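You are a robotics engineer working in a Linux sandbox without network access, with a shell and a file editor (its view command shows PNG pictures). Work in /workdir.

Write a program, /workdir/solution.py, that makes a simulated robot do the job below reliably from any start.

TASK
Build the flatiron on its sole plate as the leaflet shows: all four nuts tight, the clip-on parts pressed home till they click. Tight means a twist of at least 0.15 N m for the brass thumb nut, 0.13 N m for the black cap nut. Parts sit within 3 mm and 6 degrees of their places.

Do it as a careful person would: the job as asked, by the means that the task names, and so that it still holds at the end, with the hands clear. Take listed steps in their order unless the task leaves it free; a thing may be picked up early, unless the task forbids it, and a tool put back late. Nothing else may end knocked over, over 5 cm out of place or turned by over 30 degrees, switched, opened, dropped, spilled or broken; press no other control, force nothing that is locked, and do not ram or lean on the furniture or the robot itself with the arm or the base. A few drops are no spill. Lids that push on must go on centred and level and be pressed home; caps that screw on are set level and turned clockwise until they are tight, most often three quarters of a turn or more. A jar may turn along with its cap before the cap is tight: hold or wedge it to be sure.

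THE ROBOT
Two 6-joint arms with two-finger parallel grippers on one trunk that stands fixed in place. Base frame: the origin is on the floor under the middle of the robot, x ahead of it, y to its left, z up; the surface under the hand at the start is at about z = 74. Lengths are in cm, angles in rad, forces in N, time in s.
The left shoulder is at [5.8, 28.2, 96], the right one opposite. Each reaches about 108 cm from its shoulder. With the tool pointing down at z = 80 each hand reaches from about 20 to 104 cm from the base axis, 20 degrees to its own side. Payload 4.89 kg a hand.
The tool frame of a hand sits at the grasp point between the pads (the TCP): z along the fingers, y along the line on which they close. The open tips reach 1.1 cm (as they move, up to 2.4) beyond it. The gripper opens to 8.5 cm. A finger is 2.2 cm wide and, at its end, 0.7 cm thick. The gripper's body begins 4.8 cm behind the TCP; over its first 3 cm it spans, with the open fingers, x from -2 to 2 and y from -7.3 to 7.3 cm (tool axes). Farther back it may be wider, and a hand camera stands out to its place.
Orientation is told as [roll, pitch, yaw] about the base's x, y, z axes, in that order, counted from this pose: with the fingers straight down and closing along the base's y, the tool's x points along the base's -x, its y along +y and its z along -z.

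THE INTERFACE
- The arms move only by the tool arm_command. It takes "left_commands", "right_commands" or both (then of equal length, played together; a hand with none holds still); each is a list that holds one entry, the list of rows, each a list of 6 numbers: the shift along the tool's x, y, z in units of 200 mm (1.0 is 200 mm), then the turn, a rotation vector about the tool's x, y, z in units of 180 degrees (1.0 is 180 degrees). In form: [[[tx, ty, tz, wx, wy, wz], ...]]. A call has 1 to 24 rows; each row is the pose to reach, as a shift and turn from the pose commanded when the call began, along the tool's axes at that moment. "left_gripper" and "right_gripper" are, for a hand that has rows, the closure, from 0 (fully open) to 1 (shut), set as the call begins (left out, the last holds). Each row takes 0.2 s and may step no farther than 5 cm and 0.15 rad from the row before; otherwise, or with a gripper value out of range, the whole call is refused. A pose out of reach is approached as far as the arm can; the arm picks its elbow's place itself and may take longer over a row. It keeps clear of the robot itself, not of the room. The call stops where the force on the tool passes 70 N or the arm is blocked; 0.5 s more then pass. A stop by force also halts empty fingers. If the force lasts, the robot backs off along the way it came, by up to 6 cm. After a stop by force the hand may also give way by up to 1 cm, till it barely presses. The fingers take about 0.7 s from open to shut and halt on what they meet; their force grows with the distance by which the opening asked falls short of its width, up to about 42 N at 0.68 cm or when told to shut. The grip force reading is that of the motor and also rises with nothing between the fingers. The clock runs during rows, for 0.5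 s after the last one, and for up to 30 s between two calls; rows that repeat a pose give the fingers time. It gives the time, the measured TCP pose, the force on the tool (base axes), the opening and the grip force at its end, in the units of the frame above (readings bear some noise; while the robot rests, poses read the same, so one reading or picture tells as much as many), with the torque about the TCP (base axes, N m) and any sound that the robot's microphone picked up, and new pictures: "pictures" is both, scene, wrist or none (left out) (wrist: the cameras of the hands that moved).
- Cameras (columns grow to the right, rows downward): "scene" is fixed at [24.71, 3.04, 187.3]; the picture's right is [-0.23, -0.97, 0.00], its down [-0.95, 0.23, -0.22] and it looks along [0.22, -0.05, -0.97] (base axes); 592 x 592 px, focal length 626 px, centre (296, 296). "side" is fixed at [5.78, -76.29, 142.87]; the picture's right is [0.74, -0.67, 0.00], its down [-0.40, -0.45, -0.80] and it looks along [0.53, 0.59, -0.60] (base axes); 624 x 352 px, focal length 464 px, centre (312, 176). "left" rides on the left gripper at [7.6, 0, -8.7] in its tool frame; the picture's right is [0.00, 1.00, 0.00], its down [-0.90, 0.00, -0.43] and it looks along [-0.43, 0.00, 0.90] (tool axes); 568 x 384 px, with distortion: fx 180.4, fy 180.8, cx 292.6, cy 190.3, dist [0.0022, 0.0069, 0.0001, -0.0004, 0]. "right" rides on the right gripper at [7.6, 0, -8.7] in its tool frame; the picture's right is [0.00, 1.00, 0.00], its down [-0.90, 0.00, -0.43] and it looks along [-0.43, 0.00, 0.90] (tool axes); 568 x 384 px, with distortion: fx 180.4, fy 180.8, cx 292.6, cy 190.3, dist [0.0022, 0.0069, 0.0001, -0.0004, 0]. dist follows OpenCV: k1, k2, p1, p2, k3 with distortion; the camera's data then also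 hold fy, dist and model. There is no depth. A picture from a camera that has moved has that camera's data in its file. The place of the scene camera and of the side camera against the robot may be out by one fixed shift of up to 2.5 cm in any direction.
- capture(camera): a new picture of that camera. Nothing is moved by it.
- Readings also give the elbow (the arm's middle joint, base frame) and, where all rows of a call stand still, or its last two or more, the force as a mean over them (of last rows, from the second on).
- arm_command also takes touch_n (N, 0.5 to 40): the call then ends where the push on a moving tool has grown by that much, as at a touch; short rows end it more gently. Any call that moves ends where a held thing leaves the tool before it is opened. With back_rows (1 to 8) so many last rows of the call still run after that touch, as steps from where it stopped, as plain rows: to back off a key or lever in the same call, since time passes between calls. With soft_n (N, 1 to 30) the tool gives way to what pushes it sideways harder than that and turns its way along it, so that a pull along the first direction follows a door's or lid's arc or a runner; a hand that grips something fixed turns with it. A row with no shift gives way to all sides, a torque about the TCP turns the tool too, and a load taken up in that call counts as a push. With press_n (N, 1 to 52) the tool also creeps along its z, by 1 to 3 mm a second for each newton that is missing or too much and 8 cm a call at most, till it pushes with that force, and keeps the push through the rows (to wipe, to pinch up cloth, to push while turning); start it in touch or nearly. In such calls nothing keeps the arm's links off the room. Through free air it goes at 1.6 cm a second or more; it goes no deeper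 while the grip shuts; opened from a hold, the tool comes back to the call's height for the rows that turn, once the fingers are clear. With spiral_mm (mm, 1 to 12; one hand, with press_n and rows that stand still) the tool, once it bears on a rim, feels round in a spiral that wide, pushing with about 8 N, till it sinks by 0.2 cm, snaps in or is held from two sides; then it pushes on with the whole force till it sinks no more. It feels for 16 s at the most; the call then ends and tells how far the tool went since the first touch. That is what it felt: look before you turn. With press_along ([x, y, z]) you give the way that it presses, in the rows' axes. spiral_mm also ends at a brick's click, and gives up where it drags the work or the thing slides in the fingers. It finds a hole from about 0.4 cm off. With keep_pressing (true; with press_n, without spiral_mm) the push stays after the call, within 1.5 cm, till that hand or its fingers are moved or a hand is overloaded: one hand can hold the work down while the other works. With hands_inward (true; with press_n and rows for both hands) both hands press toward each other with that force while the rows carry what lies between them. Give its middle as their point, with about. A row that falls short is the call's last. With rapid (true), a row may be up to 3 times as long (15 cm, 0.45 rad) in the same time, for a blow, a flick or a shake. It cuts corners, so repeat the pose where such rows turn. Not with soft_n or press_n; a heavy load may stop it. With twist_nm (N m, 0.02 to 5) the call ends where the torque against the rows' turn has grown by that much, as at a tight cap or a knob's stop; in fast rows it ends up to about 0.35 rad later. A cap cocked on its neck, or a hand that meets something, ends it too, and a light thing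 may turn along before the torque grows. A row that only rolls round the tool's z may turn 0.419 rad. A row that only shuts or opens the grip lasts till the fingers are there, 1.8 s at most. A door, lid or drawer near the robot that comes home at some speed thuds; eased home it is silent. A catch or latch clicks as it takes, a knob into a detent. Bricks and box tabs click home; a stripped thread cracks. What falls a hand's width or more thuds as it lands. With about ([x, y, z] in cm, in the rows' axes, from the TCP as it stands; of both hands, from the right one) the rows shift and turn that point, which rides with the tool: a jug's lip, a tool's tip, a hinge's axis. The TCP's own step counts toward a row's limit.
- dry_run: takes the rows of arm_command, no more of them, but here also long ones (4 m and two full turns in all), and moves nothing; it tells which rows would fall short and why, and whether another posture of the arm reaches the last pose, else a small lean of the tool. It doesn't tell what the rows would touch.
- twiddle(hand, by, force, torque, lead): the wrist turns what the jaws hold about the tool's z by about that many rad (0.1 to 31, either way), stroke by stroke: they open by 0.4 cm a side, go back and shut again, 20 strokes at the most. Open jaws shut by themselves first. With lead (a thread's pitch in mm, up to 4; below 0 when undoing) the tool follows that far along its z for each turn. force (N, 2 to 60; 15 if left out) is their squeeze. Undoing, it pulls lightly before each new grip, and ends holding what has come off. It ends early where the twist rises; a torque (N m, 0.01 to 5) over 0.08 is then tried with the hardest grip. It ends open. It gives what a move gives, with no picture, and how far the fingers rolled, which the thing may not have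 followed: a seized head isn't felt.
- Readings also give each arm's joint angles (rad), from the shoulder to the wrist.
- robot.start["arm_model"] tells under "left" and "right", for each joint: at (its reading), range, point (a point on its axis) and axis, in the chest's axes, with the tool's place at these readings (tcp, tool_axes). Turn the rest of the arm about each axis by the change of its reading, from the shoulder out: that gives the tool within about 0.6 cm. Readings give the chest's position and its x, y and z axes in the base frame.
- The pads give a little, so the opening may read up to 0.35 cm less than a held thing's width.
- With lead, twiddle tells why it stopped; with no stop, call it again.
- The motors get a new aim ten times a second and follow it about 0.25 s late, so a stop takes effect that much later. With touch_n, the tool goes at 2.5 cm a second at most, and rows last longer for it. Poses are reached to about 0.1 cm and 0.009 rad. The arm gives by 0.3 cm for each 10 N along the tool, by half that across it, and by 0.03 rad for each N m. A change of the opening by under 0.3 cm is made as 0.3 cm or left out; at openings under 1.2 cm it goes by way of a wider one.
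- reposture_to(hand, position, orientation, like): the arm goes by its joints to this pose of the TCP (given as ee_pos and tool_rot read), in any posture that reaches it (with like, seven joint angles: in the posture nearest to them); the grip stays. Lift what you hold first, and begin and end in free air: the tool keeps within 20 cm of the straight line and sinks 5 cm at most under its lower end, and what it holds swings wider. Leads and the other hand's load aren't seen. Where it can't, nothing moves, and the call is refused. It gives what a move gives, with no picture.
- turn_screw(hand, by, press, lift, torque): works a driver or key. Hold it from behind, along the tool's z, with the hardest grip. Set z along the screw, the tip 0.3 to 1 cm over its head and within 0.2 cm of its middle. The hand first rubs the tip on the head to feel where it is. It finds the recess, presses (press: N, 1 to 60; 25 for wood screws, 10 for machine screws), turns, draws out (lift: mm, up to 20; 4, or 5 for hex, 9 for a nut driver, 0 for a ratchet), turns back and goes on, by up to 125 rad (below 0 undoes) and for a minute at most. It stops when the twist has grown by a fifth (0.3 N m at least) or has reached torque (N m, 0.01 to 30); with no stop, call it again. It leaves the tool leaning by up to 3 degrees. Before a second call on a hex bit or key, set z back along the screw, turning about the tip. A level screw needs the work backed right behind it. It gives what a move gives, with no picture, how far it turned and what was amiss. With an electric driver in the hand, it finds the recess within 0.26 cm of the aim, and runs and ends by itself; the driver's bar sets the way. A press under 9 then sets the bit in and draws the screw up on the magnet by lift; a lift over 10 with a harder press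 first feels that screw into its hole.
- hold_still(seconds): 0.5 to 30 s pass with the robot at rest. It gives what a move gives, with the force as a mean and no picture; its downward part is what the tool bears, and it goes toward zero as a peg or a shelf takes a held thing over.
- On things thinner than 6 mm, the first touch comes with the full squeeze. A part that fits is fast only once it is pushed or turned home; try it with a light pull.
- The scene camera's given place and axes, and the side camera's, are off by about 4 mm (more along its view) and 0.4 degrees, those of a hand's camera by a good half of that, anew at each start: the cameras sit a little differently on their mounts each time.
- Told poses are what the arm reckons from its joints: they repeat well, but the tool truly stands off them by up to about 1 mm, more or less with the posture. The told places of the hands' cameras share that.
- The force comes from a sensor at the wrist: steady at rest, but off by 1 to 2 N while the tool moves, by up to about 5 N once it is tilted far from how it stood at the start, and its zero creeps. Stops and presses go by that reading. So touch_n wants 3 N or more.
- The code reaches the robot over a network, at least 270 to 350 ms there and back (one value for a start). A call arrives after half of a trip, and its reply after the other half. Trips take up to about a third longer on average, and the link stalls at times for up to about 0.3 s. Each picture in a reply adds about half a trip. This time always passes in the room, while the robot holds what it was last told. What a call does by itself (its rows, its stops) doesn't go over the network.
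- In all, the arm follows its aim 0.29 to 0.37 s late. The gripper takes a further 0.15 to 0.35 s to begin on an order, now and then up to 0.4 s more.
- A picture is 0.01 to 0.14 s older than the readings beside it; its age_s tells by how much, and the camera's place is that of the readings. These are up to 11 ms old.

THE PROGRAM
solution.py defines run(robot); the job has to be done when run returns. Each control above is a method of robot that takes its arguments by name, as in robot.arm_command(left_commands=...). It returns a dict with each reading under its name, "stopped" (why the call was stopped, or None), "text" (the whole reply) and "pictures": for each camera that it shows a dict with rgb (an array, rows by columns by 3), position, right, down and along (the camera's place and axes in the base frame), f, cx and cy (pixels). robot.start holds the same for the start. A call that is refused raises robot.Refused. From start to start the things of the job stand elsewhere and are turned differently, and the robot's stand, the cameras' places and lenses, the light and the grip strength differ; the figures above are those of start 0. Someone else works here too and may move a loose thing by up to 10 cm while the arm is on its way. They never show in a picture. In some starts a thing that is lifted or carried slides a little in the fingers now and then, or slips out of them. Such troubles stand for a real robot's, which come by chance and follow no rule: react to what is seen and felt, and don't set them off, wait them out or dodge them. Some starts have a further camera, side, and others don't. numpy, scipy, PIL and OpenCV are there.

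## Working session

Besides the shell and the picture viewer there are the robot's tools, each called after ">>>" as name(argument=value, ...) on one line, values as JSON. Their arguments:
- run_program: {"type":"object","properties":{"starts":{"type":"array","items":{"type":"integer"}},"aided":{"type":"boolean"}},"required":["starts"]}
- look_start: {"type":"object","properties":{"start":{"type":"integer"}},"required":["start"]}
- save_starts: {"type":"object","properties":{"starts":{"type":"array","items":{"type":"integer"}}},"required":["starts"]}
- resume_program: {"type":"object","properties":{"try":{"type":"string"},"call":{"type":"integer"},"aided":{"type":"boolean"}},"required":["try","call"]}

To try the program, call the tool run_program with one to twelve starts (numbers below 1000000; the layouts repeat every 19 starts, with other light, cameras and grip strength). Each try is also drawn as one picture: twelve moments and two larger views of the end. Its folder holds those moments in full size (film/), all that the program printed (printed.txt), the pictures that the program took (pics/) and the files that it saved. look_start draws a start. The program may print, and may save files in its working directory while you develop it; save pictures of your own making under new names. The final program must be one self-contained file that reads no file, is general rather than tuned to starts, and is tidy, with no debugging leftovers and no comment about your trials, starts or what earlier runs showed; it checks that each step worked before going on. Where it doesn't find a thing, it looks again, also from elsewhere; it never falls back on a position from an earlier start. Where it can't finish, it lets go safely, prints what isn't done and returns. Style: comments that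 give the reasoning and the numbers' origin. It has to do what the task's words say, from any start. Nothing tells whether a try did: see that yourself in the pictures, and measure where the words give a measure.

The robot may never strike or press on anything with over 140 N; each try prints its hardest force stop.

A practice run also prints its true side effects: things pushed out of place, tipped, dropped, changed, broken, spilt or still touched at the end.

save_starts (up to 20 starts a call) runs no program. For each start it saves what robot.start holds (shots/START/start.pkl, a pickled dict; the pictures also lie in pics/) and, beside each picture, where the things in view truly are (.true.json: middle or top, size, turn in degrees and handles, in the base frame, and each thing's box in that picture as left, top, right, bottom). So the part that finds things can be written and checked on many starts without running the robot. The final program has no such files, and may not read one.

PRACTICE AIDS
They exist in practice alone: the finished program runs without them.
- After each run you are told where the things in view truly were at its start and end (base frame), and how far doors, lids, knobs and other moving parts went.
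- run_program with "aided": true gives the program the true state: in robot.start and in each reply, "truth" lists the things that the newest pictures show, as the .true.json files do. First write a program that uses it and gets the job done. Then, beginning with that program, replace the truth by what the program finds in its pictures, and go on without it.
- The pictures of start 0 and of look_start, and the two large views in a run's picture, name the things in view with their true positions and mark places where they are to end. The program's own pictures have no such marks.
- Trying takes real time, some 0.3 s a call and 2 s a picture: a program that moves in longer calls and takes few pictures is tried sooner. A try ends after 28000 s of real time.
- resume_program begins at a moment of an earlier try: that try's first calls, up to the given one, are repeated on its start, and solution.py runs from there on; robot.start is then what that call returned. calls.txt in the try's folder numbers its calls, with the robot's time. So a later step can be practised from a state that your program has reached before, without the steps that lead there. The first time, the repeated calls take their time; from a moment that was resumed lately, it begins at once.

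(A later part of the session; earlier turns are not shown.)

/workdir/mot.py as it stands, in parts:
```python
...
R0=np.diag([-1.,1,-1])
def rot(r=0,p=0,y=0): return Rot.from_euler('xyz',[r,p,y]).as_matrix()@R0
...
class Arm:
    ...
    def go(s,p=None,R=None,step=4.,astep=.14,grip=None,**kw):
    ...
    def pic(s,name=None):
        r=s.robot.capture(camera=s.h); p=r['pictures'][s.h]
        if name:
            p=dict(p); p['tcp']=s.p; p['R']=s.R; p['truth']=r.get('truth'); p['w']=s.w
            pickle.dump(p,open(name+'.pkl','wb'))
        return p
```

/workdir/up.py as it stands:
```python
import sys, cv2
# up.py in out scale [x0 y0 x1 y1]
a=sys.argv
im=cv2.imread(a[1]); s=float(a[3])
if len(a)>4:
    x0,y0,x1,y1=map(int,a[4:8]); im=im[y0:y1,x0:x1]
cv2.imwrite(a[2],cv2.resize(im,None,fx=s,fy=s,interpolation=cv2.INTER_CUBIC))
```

>>> run_program(starts=[0], aided=true)

```text
start 0: the program ran to its end; ended at 7 s after 5 calls; force stops 0; side effects: none; picture: runs/002_start0/film.png
truly, at the start (base frame, cm): heating element middle [45.0, 26.3, 76.0], turned -90.0 degrees; insulating plate middle [55.5, 26.3, 76.0], turned -90.0 degrees; pressure plate middle [65.7, 34.9, 76.0], turned 166.0 degrees; steel cover middle [69.3, -37.6, 76.6], turned 49.0 degrees; handle deck middle [53.8, -32.4, 76.1], turned -90.0 degrees; brass thumb nut middle [39.2, -7.3, 75.4], turned 138.0 degrees; brass thumb nut middle [44.9, 11.7, 75.4], turned 41.0 degrees; thermal fuse middle [45.5, -0.5, 76.1], turned -90.0 degrees; terminal block middle [50.1, -4.5, 75.4], turned 25.0 degrees; thermostat middle [40.9, 15.8, 75.8], turned -178.0 degrees; black cap nut middle [71.4, 20.1, 75.7], turned -3.0 degrees; black cap nut middle [63.1, 8.4, 75.7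], turned -90.0 degrees; heat dial middle [68.1, 13.0, 75.5], turned 52.0 degrees; iron handle middle [43.8, -38.5, 76.3], turned 145.0 degrees; heel rest middle [73.5, -19.1, 75.5], turned 0.0 degrees; cord guard middle [71.0, -1.6, 75.6], turned 85.0 degrees
truly, at the end (base frame, cm): heating element middle [45.0, 26.3, 76.0], turned -90.0 degrees; insulating plate middle [55.5, 26.3, 76.0], turned -90.0 degrees; pressure plate middle [65.7, 34.9, 76.0], turned 166.0 degrees; steel cover middle [69.3, -37.6, 76.6], turned 49.0 degrees; handle deck middle [53.8, -32.4, 76.1], turned -90.0 degrees; brass thumb nut middle [39.2, -7.3, 75.4], turned 138.0 degrees; brass thumb nut middle [44.9, 11.7, 75.4], turned 41.0 degrees; thermal fuse middle [45.5, -0.5, 76.1], turned -90.0 degrees; terminal block middle [50.1, -4.5, 75.4], turned 25.0 degrees; thermostat middle [40.9, 15.8, 75.8], turned -178.0 degrees; black cap nut middle [71.4, 20.1, 75.7], turned -3.0 degrees; black cap nut middle [63.1, 8.4, 75.7], turned -90.0 degrees; heat dial middle [68.1, 13.0, 75.5], turned 52.0 degrees; iron handle middle [43.8, -38.5, 76.3], turned 145.0 degrees; heel rest middle [73.5, -19.1, 75.5], turned 0.0 degrees; cord guard middle [71.0, -1.6, 75.6], turned 85.0 degrees
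0.0, 0.0]
right_wrist_force: [-0.4, 0.0, -0.1]
right_torque: [0.0, -0.05, 0.0]
right_gripper_width: 8.53
right_grip_force: 0.0
right_joint angles: [0.035, 0.361, 0.0, 1.468, 1.829, 1.571, 0.035]
right_elbow: [21.02, -40.78, 135.79]
left joints allow a turn about the tool's z of: [2.618, -3.316]
chest position: [0.01, 0.01, 95.99]
chest axes: [[1.0, 0.0001, 0.0], [-0.0001, 1.0, -0.0001], [0.0, 0.0001, 1.0]] 2.014679193496704 dict_keys(['stopped', 'text', 't', 'left_ee_pos', 'left_tool_rot', 'left_wrist_force', 'left_torque', 'left_gripper_width', 'left_grip_force', 'left_joint angles', 'left_elbow', 'right_ee_pos', 'right_tool_rot', 'right_wrist_force', 'right_torque', 'right_gripper_width', 'right_grip_force', 'right_joint angles', 'right_elbow', "left joints allow a turn about the tool's z of", 'chest position', 'chest axes', 'truth', 'pictures'])
t: 4.1
left_ee_pos: [49.96, 45.0, 104.98]
left_tool_rot: [0.002, 0.0, 0.0]
left_wrist_force: [0.3, -0.2, -0.4]
left_torque: [0.03, 0.03, 0.0]
left_gripper_width: 8.53
left_grip_force: 0.0
left_joint angles: [-0.375, -0.147, 0.0, 1.944, 1.799, 1.573, -0.375]
left_elbow: [0.49, 39.08, 138.0]
right_ee_pos: [61.99, -4.92, 99.99]
right_tool_rot: [-0.002, 0.0, 0.0]
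right_wrist_force: [-0.1, -0.2, 0.2]
right_torque: [0.05, -0.02, 0.01]
right_gripper_width: 8.53
right_grip_force: 0.1
right_joint angles: [0.384, 0.438, 0.0, 1.4, 1.836, 1.573, 0.386]
right_elbow: [22.4, -34.6, 134.49]
right joints allow a turn about the tool's z of: [2.618, -3.316]
chest position: [0.01, 0.01, 95.99]
chest axes: [[1.0, 0.0001, 0.0], [-0.0001, 1.0, -0.0001], [0.0, 0.0001, 1.0]] 4.419125318527222
taken dict_keys(['stopped', 'text', 'taken', 'truth', 'pictures']) 5.10499906539917
t: 6.7
left_ee_pos: [49.98, 44.98, 104.98]
left_tool_rot: [0.0, 0.0, 0.0]
left_wrist_force: [0.6, 0.0, -0.2]
left_torque: [-0.01, 0.08, 0.0]
left_gripper_width: 8.53
left_grip_force: 0.1
left_joint angles: [-0.375, -0.147, 0.0, 1.944, 1.799, 1.571, -0.375]
left_elbow: [0.49, 39.08, 138.0]
right_ee_pos: [70.02, -1.03, 100.0]
right_tool_rot: [0.0, -0.794, 0.002]
right_wrist_force: [-0.5, -0.9, -1.6]
right_torque: [0.06, -0.13, 0.07]
right_gripper_width: 8.53
right_grip_force: 0.0
right_joint angles: [0.503, 0.522, 0.0, 1.663, 2.913, 1.92, 0.365]
right_elbow: [24.19, -31.2, 132.91]
right joints allow a turn about the tool's z of: [2.618, -3.316]
chest position: [0.01, -0.0, 95.99]
chest axes: [[1.0, 0.0, -0.0001], [0.0, 1.0, 0.0], [0.0001, 0.0, 1.0]] 8.182872295379639
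```

```bash
cd /workdir; ls -R runs | head -60; head -c 1500 runs/002_start0/printed.txt; cat runs/002_start0/calls.txt
```

```text
runs:
002_start0

runs/002_start0:
a0.pkl
calls.txt
film
film.png
pics
printed.txt
solution.py

runs/002_start0/film:
00_0s.png
01_0s.png
02_0s.png
03_7s.png
04_7s.png
05_7s.png
06_7s.png
07_7s.png
08_7s.png
09_7s.png
10_7s.png
11_7s.png

runs/002_start0/pics:
000_left.json
000_left.png
000_right.json
000_right.png
000_scene.json
000_scene.png
000_side.json
000_side.png
003_right.json
003_right.png
006_right.json
006_right.png
/workdir/runs/002_start0 True 3.13.15 (main, Aug  5 2026, 12:25:43) [GCC 15.3.0] 2 ['Refused', 'start']
[{'name': 'heating element', 'centre': [45.0, 26.3, 76.0], 'size': [15.2, 6.0, 0.4], 'yaw': -90.0, 'tilt': 0, 'foot_top_z': [75.8, 76.2]}, {'name': 'insulating plate', 'centre': [55.5, 26.3, 76.0], 'size': [15.2, 6.0, 0.4], 'yaw': -90.0, 'tilt': 0, 'foot_top_z': [75.8, 76.2]}, {'name': 'pressure plate', 'centre': [65.7, 34.9, 76.0], 'size': [15.2, 6.0, 1.2], 'yaw': 166.0, 'tilt': 11, 'foot_top_z': [74.5, 77.5]}, {'name': 'steel cover', 'centre': [69.3, -37.6, 76.6], 'size': [19.6, 9.7, 3.5], 'yaw': 49.0, 'tilt': 0, 'foot_top_z': [74.9, 78.4]}, {'name': 'handle deck', 'centre': [53.8, -32.4, 76.1], 'size': [17.4, 6.0, 0.7], 'yaw': -90.0, 'tilt': 0, 'foot_top_z': [75.8, 76.5]}, {'name': 'brass thumb nut', 'centre': [39.2, -7.3, 75.4], 'size': [2.2, 2.2, 1.1], 'yaw': 138.0, 'tilt': 0, 'foot_top_z': [74.9, 76.0]}, {'name': 'brass thumb nut', 'centre': [44.9, 11.7, 75.4], 'size': [2.2, 2.2, 1.1], 'yaw': 41.0, 'tilt': 0, 'foot_top_z': [74.9, 76.0]}, {'name': 'thermal fuse', 'centre': [45.5, -0.5, 76.1], 'size': [2.6, 0.9, 0.9], 'yaw': -90.0, 'tilt': 0, 'foot_top_z': [75.7, 76.6]}, {'name': 'terminal block', 'centre': [50.1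, -4.5, 75.4], 'size': [1.1, 3.4, 1.4], 'yaw': 25.0, 'tilt': 90, 'foot_top_z': [74.9, 76.0]}, {'name': 'thermostat', 'centre': [40.9, 15.8, 75.8], 'size': [2.6, 1.8, 3.8], 'yaw': -178.0, 'tilt': 90, 'foot_top_z': [74.9, 76.7]}, {'name': 'black cap nut', 'centre'1 1.9 s arm_command
2 4.1 s arm_command
3 4.4 s capture
4 6.7 s arm_command
5 7.0 s capture
```

```bash
cd /workdir; python3 - <<'E'
import pickle,numpy as np
s=pickle.load(open('shots/0/start.pkl','rb'))
p=s['pictures']['right']
def bp(p,u,v,z,k=2):
    d=p['along']+p['right']*(u-p['cx'])/p['f']+p['down']*(v-p['cy'])/p['f']
    return p['position']+d*(z-p['position'][k])/d[k]
print(bp(p,307,204,74),bp(p,476,204,74))
E
python3 up.py runs/002_start0/pics/006_right.png v/a.png 2
```

```text
[ 81.64755052 -23.05439343  74.        ] [81.6408168  16.05961917 74.        ]
```

View /workdir/v/a.png

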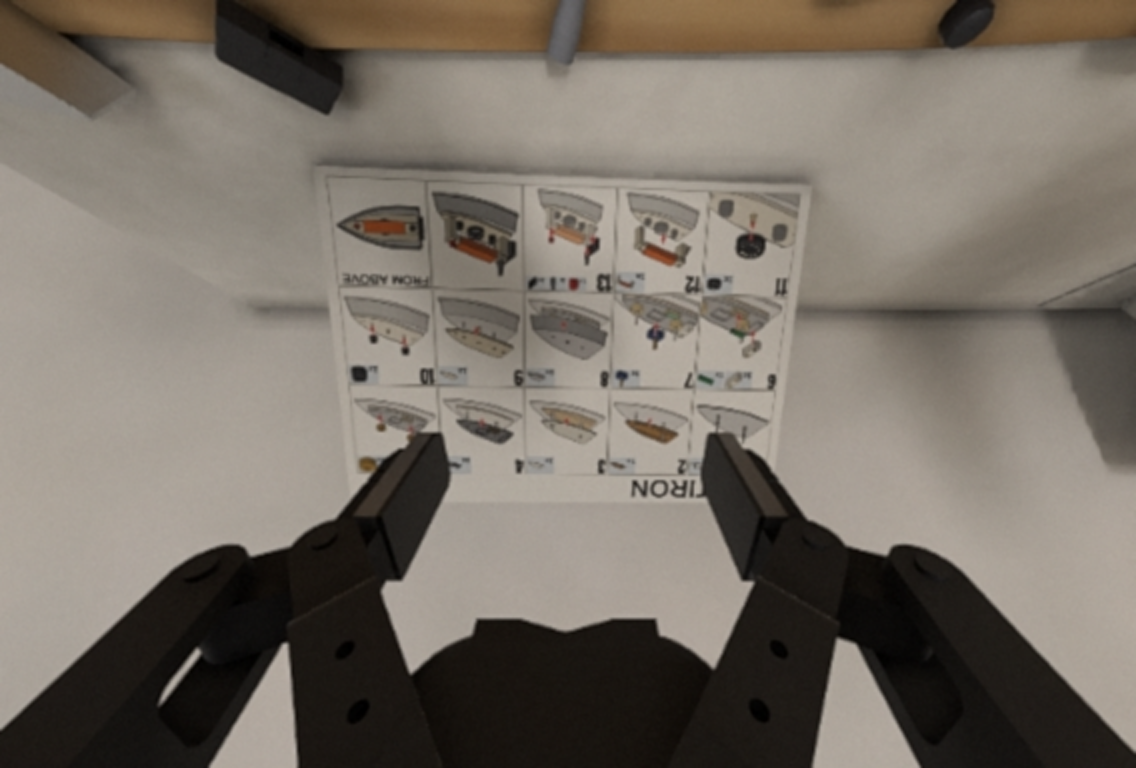

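```bash
cd /workdir; cat > solution.py <<'E'
import sys; sys.path.insert(0,'/workdir')
from mot import *
def run(robot):
    L=Arm(robot,'left'); A=Arm(robot,'right')
    r=L.go([50,50,105])
    r=A.go([62,-5,100])
    A.go([78,-5,95],rot(0,-1.1,0))
    k=0
    for z,ys in ((87,(-17,-10,-3,4,11)),(95,(11,4,-3,-10,-17))):
        for y in ys:
            r=A.go([81.6+.5*(z-74)-3.2,y,z]); A.pic(f'l{k}'); k+=1; print(r['stopped'],A.p)
    A.go([70,-5,100],rot())
E
```

```text
(no output)
```

>>> run_program(starts=[0])

```text
start 0: the program ran to its end; ended at 29 s after 24 calls; force stops 0; side effects: none; picture: runs/003_start0/film.png
truly, at the start (base frame, cm): heating element middle [45.0, 26.3, 76.0], turned -90.0 degrees; insulating plate middle [55.5, 26.3, 76.0], turned -90.0 degrees; pressure plate middle [65.7, 34.9, 76.0], turned 166.0 degrees; steel cover middle [69.3, -37.6, 76.6], turned 49.0 degrees; handle deck middle [53.8, -32.4, 76.1], turned -90.0 degrees; brass thumb nut middle [39.2, -7.3, 75.4], turned 138.0 degrees; brass thumb nut middle [44.9, 11.7, 75.4], turned 41.0 degrees; thermal fuse middle [45.5, -0.5, 76.1], turned -90.0 degrees; terminal block middle [50.1, -4.5, 75.4], turned 25.0 degrees; thermostat middle [40.9, 15.8, 75.8], turned -178.0 degrees; black cap nut middle [71.4, 20.1, 75.7], turned -3.0 degrees; black cap nut middle [63.1, 8.4, 75.7], turned -90.0 degrees; heat dial middle [68.1, 13.0, 75.5], turned 52.0 degrees; iron handle middle [43.8, -38.5, 76.3], turned 145.0 degrees; heel rest middle [73.5, -19.1, 75.5], turned 0.0 degrees; cord guard middle [71.0, -1.6, 75.6], turned 85.0 degrees
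truly, at the end (base frame, cm): heating element middle [45.0, 26.3, 76.0], turned -90.0 degrees; insulating plate middle [55.5, 26.3, 76.0], turned -90.0 degrees; pressure plate middle [65.7, 34.9, 76.0], turned 166.0 degrees; steel cover middle [69.3, -37.6, 76.6], turned 49.0 degrees; handle deck middle [53.8, -32.4, 76.1], turned -90.0 degrees; brass thumb nut middle [39.2, -7.3, 75.4], turned 138.0 degrees; brass thumb nut middle [44.9, 11.7, 75.4], turned 41.0 degrees; thermal fuse middle [45.5, -0.5, 76.1], turned -90.0 degrees; terminal block middle [50.1, -4.5, 75.4], turned 25.0 degrees; thermostat middle [40.9, 15.8, 75.8], turned -178.0 degrees; black cap nut middle [71.4, 20.1, 75.7], turned -3.0 degrees; black cap nut middle [63.1, 8.4, 75.7], turned -90.0 degrees; heat dial middle [68.1, 13.0, 75.5], turned 52.0 degrees; iron handle middle [43.8, -38.5, 76.3], turned 145.0 degrees; heel rest middle [73.5, -19.1, 75.5], turned 0.0 degrees; cord guard middle [71.0, -1.6, 75.6], turned 85.0 degrees
None [ 84.94 -17.    86.97]
None [84.87 -9.95 86.98]
None [84.91 -3.02 87.  ]
None [84.89  4.03 87.01]
None [84.89 11.01 86.99]
None [88.86 11.01 94.98]
None [88.89  4.01 94.95]
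None [88.93 -2.96 94.96]
None [88.91 -9.96 94.98]
None [ 88.85 -17.04  94.94]
```

```bash
cd /workdir; python3 - <<'E'
import pickle,cv2,numpy as np
def g(k):
    im=pickle.load(open(f'runs/003_start0/l{k}.pkl','rb'))['rgb'][...,::-1]
    # rectify to tool axis
    K=np.array([[180.4,0,292.6],[0,180.8,190.3],[0,0,1]])
    a=np.radians(25.5); R=np.array([[1,0,0],[0,np.cos(a),np.sin(a)],[0,-np.sin(a),np.cos(a)]])
    K2=np.array([[-700,0,320],[0,-700,330],[0,0,1]])
    return cv2.warpPerspective(im,K2@R@np.linalg.inv(K),(640,600),flags=cv2.INTER_CUBIC)
cv2.imwrite('v/a.png',np.vstack([np.hstack([g(4),g(3),g(2)]),np.hstack([g(1),g(0),g(9)])]))
cv2.imwrite('v/b.png',np.hstack([g(5),g(6),g(7)]))
E
```

```text
(no output)
```

View /workdir/v/a.png

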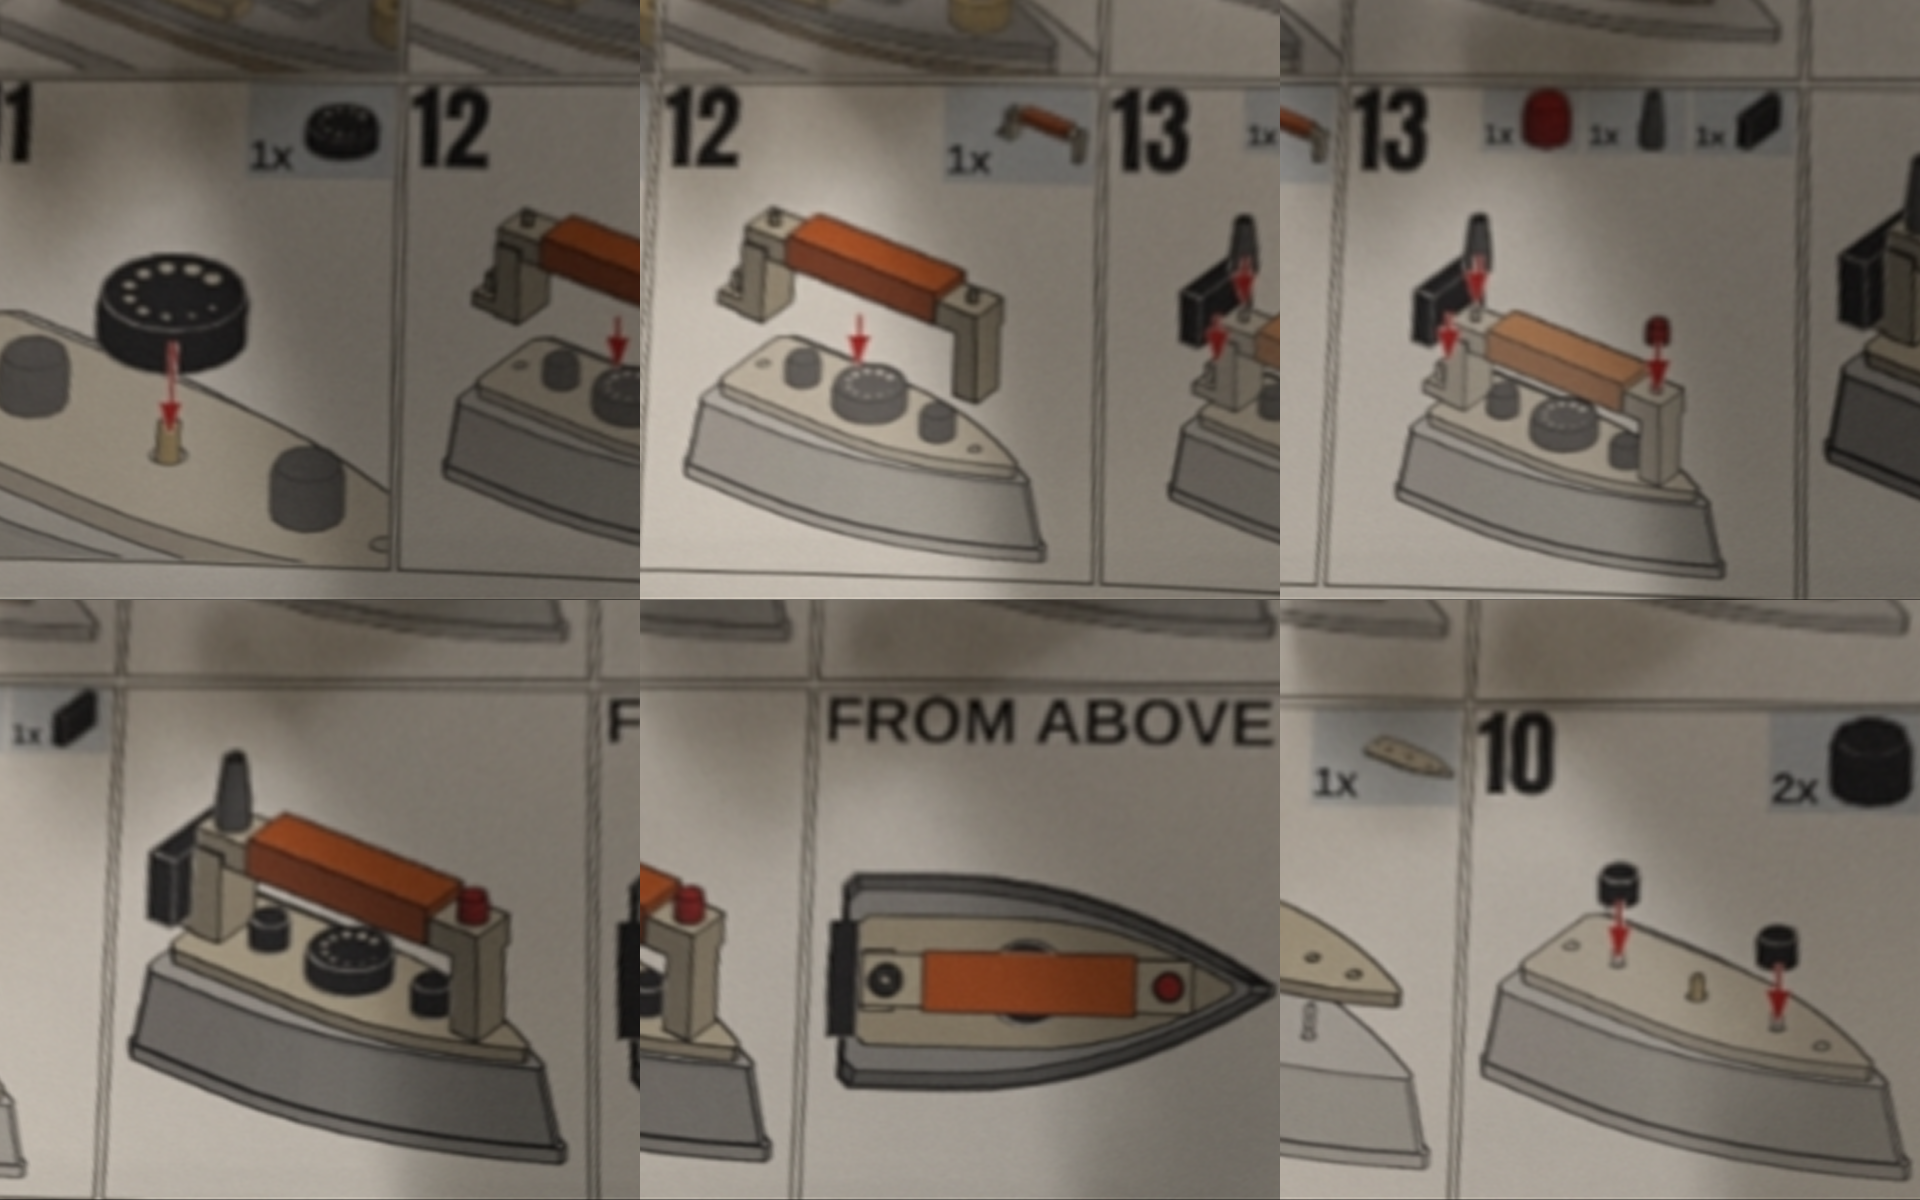

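View /workdir/v/b.png

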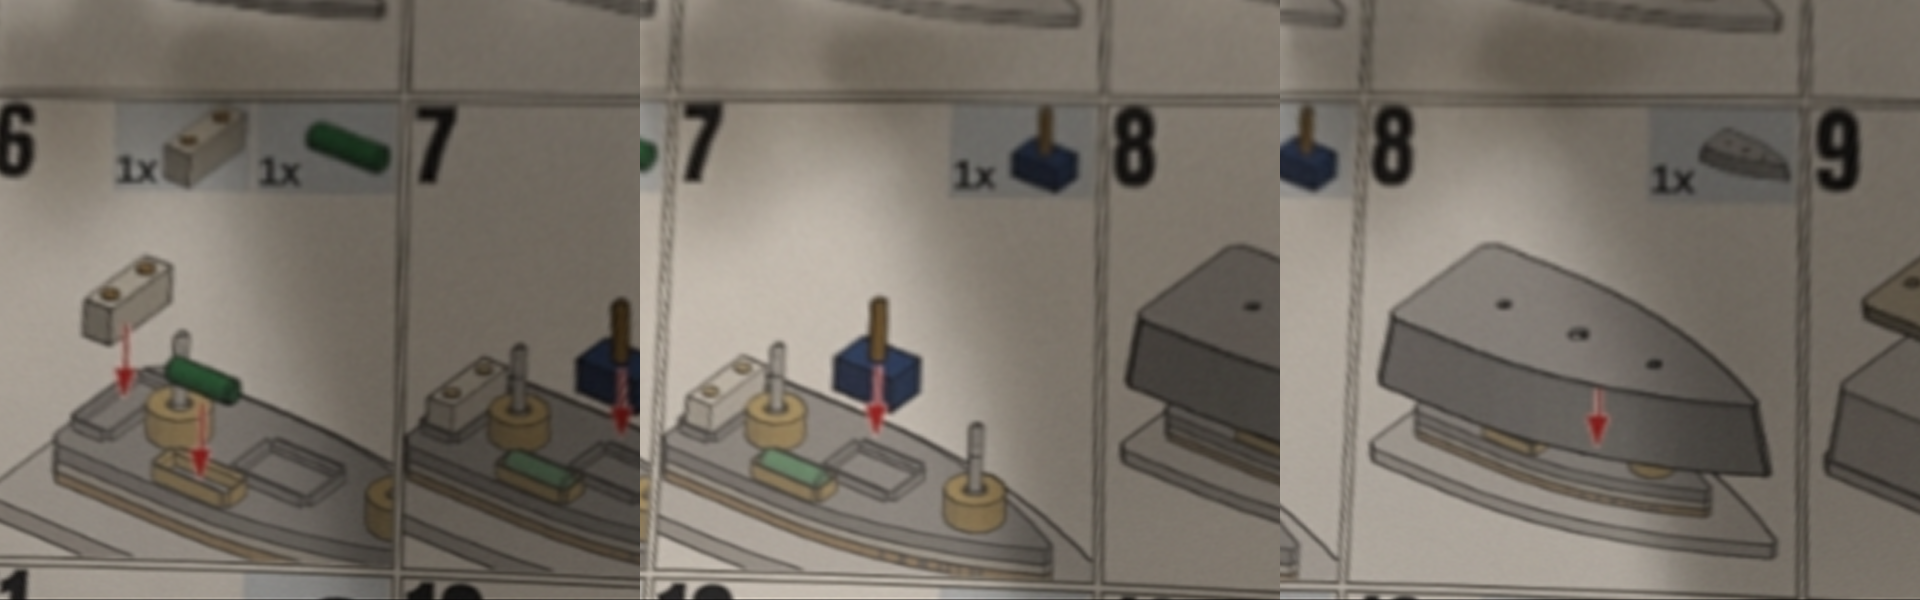

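```bash
cd /workdir
python3 - <<'E'
import pickle,numpy as np,cv2
s=pickle.load(open('shots/18/start.pkl','rb'))
p=s['pictures']['scene']
cv2.imwrite('v/a.png',cv2.resize(p['rgb'][160:500,60:560,::-1],None,fx=3,fy=3,interpolation=cv2.INTER_CUBIC))
E
```

```text
(no output)
```

View /workdir/v/a.png

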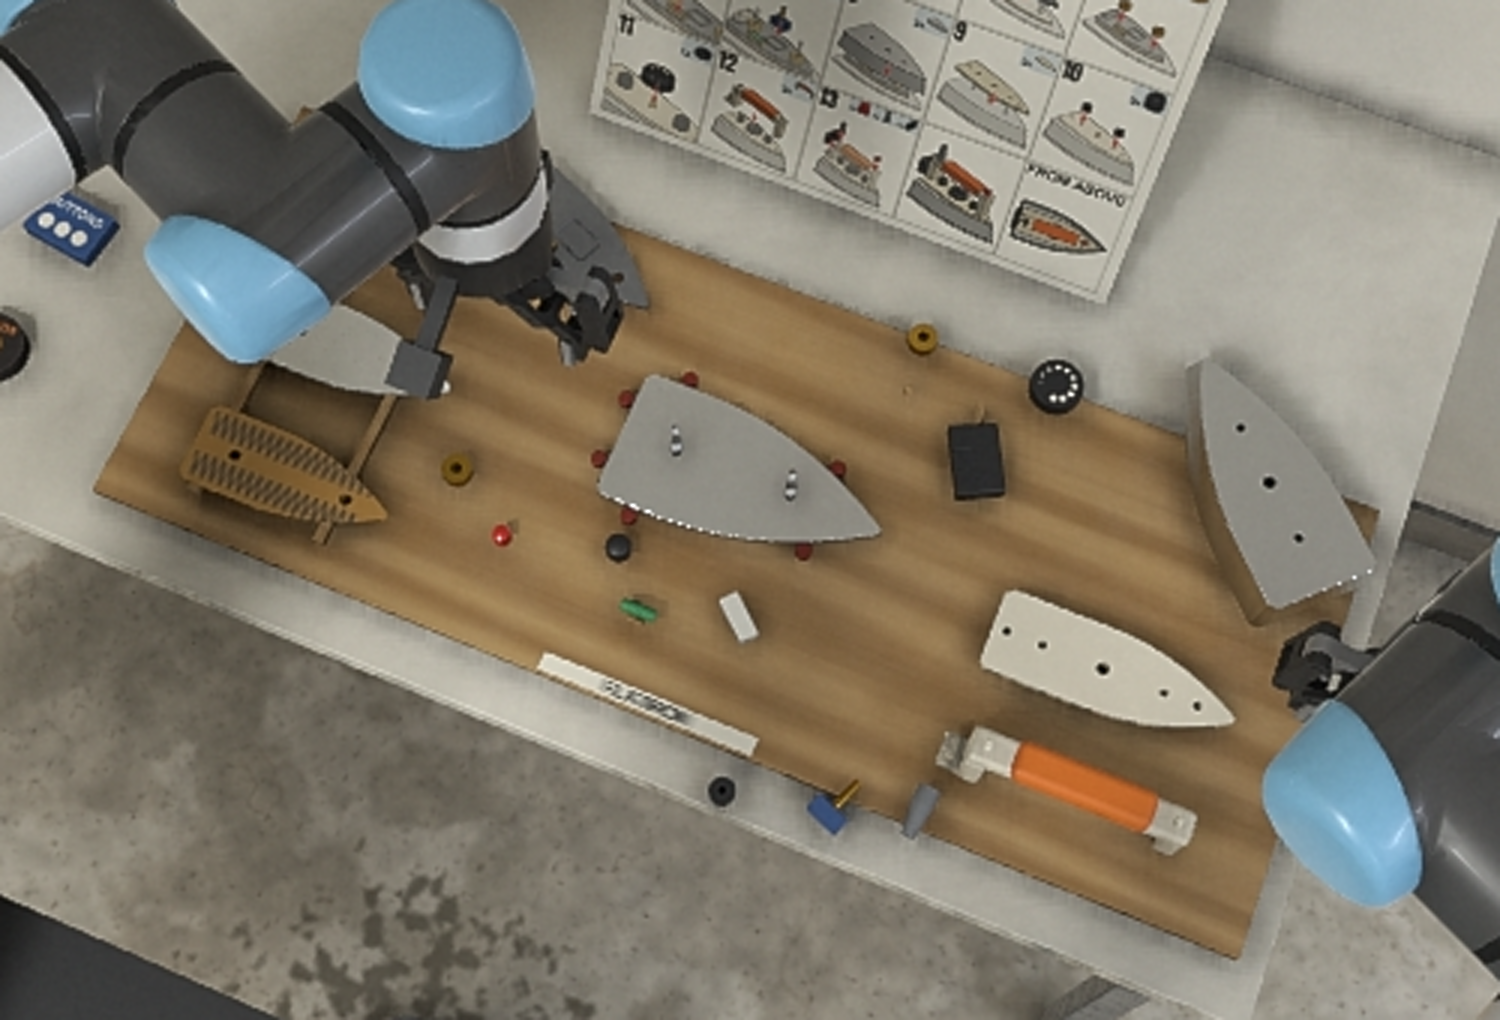

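```bash
cd /workdir; cat > solution.py <<'E'
import sys; sys.path.insert(0,'/workdir')
from mot import *
def run(robot):
    L=Arm(robot,'left'); A=Arm(robot,'right')
    r=L.go([40,62,112])
    pickle.dump(robot.capture(camera='scene')['pictures']['scene'],open('scene.pkl','wb'))
    T=dict(handR=(49.5,-29.5,80),handF=(49.5,-43.5,80),handM=(49.5,-36.7,82),cord=(44.9,-28.4,76),thermo=(43.6,-23.2,76),capU=(41.2,-15.6,75.6),
      term=(52.8,-12.1,76),fuse=(50.5,-5.5,76.5),cap=(54.3,-2.3,76.5),lamp=(52,5.3,76),brass=(55.2,10.7,76),heat=(50,21.3,76.2),ins=(60.5,21.3,76.2),
      ppR=(77,14,76),ppF=(74,7,76),soleR=(63,-2.5,78.5),soleF=(63,-12,78.5),heel=(70.1,-23.5,76.3),dial=(77.8,-26.9,76.2),cover=(76.3,-42.2,79),deck=(58.8,-37.4,77))
    yaws=[-1.57,0,1.3,2.6]
    for n,t in T.items():
        t=np.array(t); zs=90
        A.go([A.cp[0],A.cp[1],zs])
        for k,y in enumerate(yaws+[yaws[-1]]):
            tilt,hc,b=(.5,8.5,4) if k<4 else (0,13,0)
            if n in('deck','cover','handM','heat','ins'): hc+=3
            if n in ('cord','deck','thermo'): hc+=2.5
            R=rot(0,-tilt,y); cam=t+[-b*np.cos(y),-b*np.sin(y),hc]; p=cam-R@[7.6,0,-8.7]
            A.go([A.cp[0],A.cp[1],max(A.cp[2],85)]) if n in('handR','handF','cord','deck','thermo') else None
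            y0=Rot.from_matrix(A.cR@R0).as_euler('xyz')[2]
            r=A.go([p[0],p[1],max(p[2],A.cp[2])],R); 
            r=A.go(p,R)
            if r['stopped']: print(n,k,r['stopped'])
            A.go(); A.pic(f'{n}{k}')
        yaws=yaws[::-1]
    A.go([A.cp[0],A.cp[1],95])
E
```

```text
(no output)
```

>>> run_program(starts=[18], aided=true)

```text
start 18: the program ran to its end; ended at 645 s after 469 calls; force stops 0; side effects: none; picture: runs/004_start18/film.png
truly, at the start (base frame, cm): heating element middle [50.0, 21.3, 76.0], turned -90.0 degrees; insulating plate middle [60.5, 21.3, 76.0], turned -90.0 degrees; pressure plate middle [75.3, 10.2, 75.5], turned -113.0 degrees; steel cover middle [76.3, -42.2, 76.6], turned 44.0 degrees; handle deck middle [58.8, -37.4, 76.1], turned -90.0 degrees; brass thumb nut middle [55.2, 10.7, 75.4], turned -132.0 degrees; brass thumb nut middle [77.6, -16.6, 75.4], turned 48.0 degrees; thermal fuse middle [50.5, -5.5, 76.1], turned -90.0 degrees; terminal block middle [52.8, -12.1, 75.4], turned 4.0 degrees; thermostat middle [43.6, -23.2, 75.1], turned 68.0 degrees; black cap nut middle [54.3, -2.3, 75.7], turned 177.0 degrees; black cap nut middle [41.2, -15.6, 74.8], turned 57.0 degrees; heat dial middle [77.8, -26.9, 75.5], turned 113.0 degrees; iron handle middle [49.5, -36.7, 78.5], turned -90.0 degrees; heel rest middle [70.1, -23.5, 75.6], turned -59.0 degrees; cord guard middle [44.9, -28.4, 75.6], turned -110.0 degrees
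truly, at the end (base frame, cm): heating element middle [50.0, 21.3, 76.0], turned -90.0 degrees; insulating plate middle [60.5, 21.3, 76.0], turned -90.0 degrees; pressure plate middle [75.3, 10.2, 75.5], turned -113.0 degrees; steel cover middle [76.3, -42.2, 76.6], turned 44.0 degrees; handle deck middle [58.8, -37.4, 76.1], turned -90.0 degrees; brass thumb nut middle [55.2, 10.7, 75.4], turned -132.0 degrees; brass thumb nut middle [77.6, -16.6, 75.4], turned 48.0 degrees; thermal fuse middle [50.5, -5.5, 76.1], turned -90.0 degrees; terminal block middle [52.8, -12.1, 75.4], turned 4.0 degrees; thermostat middle [43.6, -23.2, 75.1], turned 68.0 degrees; black cap nut middle [54.3, -2.3, 75.7], turned 177.0 degrees; black cap nut middle [41.2, -15.6, 74.8], turned 57.0 degrees; heat dial middle [77.8, -26.9, 75.5], turned 113.0 degrees; iron handle middle [49.5, -36.7, 78.5], turned -90.0 degrees; heel rest middle [70.1, -23.5, 75.6], turned -59.0 degrees; cord guard middle [44.9, -28.4, 75.6], turned -110.0 degrees
```

```bash
cd /workdir; cat > dv.py <<'E'
import pickle,cv2,numpy as np
T18=dict(handR=(49.5,-29.5,79),handF=(49.5,-43.5,79),handM=(49.5,-36.7,80),cord=(44.9,-28.4,75.6),thermo=(43.6,-23.2,75.1),capU=(41.2,-15.6,75),
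      term=(52.8,-12.1,75.5),fuse=(50.5,-5.5,76),cap=(54.3,-2.3,75.7),lamp=(52,5.3,75.5),brass=(55.2,10.7,75.4),heat=(50,21.3,76.2),ins=(60.5,21.3,76.2),
      ppR=(77,14,76),ppF=(74,7,76),soleR=(63,-2.5,77.5),soleF=(63,-12,77.5),heel=(70.1,-23.5,75.6),dial=(77.8,-26.9,75.6),cover=(76.3,-42.2,78),deck=(58.8,-37.4,76.4))
def load(n,run='runs/004_start18'): return pickle.load(open(f'{run}/{n}.pkl','rb'))
def proj(p,X):
    X=np.atleast_2d(X)-p['position']; z=X@p['along']; x=X@p['right']/z; y=X@p['down']/z
    if 'dist' in p:
        k1,k2,p1,p2,k3=p['dist']; r2=x*x+y*y; f=1+k1*r2+k2*r2*r2
        x,y=x*f+2*p1*x*y+p2*(r2+2*x*x),y*f+p1*(r2+2*y*y)+2*p2*x*y
    return np.stack([p['cx']+p['f']*x,p['cy']+p.get('fy',p['f'])*y],-1)
def aim(p,t,half,n=380,gain=1.0):
    "virtual pinhole view aimed at t, upright"
    t=np.array(t,float); a=t-p['position']; d=np.linalg.norm(a); a/=d
    r=np.cross(a,[0,0,1.]); r=-p['right'] if np.linalg.norm(r)<.25 else r
    r=r-a*(r@a); r/=np.linalg.norm(r); dn=np.cross(a,r)
    g=(np.arange(n)-(n-1)/2)/(n/2)*half
    X=t+g[None,:,None]*r+g[:,None,None]*dn
    uv=proj(p,X.reshape(-1,3)).reshape(n,n,2).astype(np.float32)-.5
    im=cv2.remap(p['rgb'][...,::-1].copy(),uv[...,0],uv[...,1],cv2.INTER_CUBIC)
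    return np.clip(255*(im/255.)**(1/gain),0,255).astype(np.uint8)
def ortho(p,o,ex,ey,hx,hy,s):
    gx=(np.arange(int(2*hx*s))+.5)/s-hx; gy=hy-(np.arange(int(2*hy*s))+.5)/s
    X=np.array(o,float)+gx[None,:,None]*np.array(ex)+gy[:,None,None]*np.array(ey)
    uv=proj(p,X.reshape(-1,3)).reshape(len(gy),len(gx),2).astype(np.float32)-.5
    return cv2.remap(p['rgb'][...,::-1].copy(),uv[...,0],uv[...,1],cv2.INTER_CUBIC)
def sheet(names,half,out,gain=1.3):
    cv2.imwrite(out,np.vstack([np.hstack([aim(load(f'{n}{k}'),T18[n],h,gain=gain) for k in range(5)]) for n,h in zip(names,half)]))
E
python3 -c "
from dv import *
sheet(['handR','handF','cord','thermo'],[5,5,3,3],'v/a.png')
sheet(['capU','cap','term','fuse'],[2,2,2.5,2.5],'v/b.png',1.5)
sheet(['lamp','brass','heel','dial'],[2.5,2,4,3],'v/c.png',1.6)
sheet(['ppR','ppF','soleR','soleF'],[5,5,4,4],'v/d.png')
"
```

```text
(no output)
```

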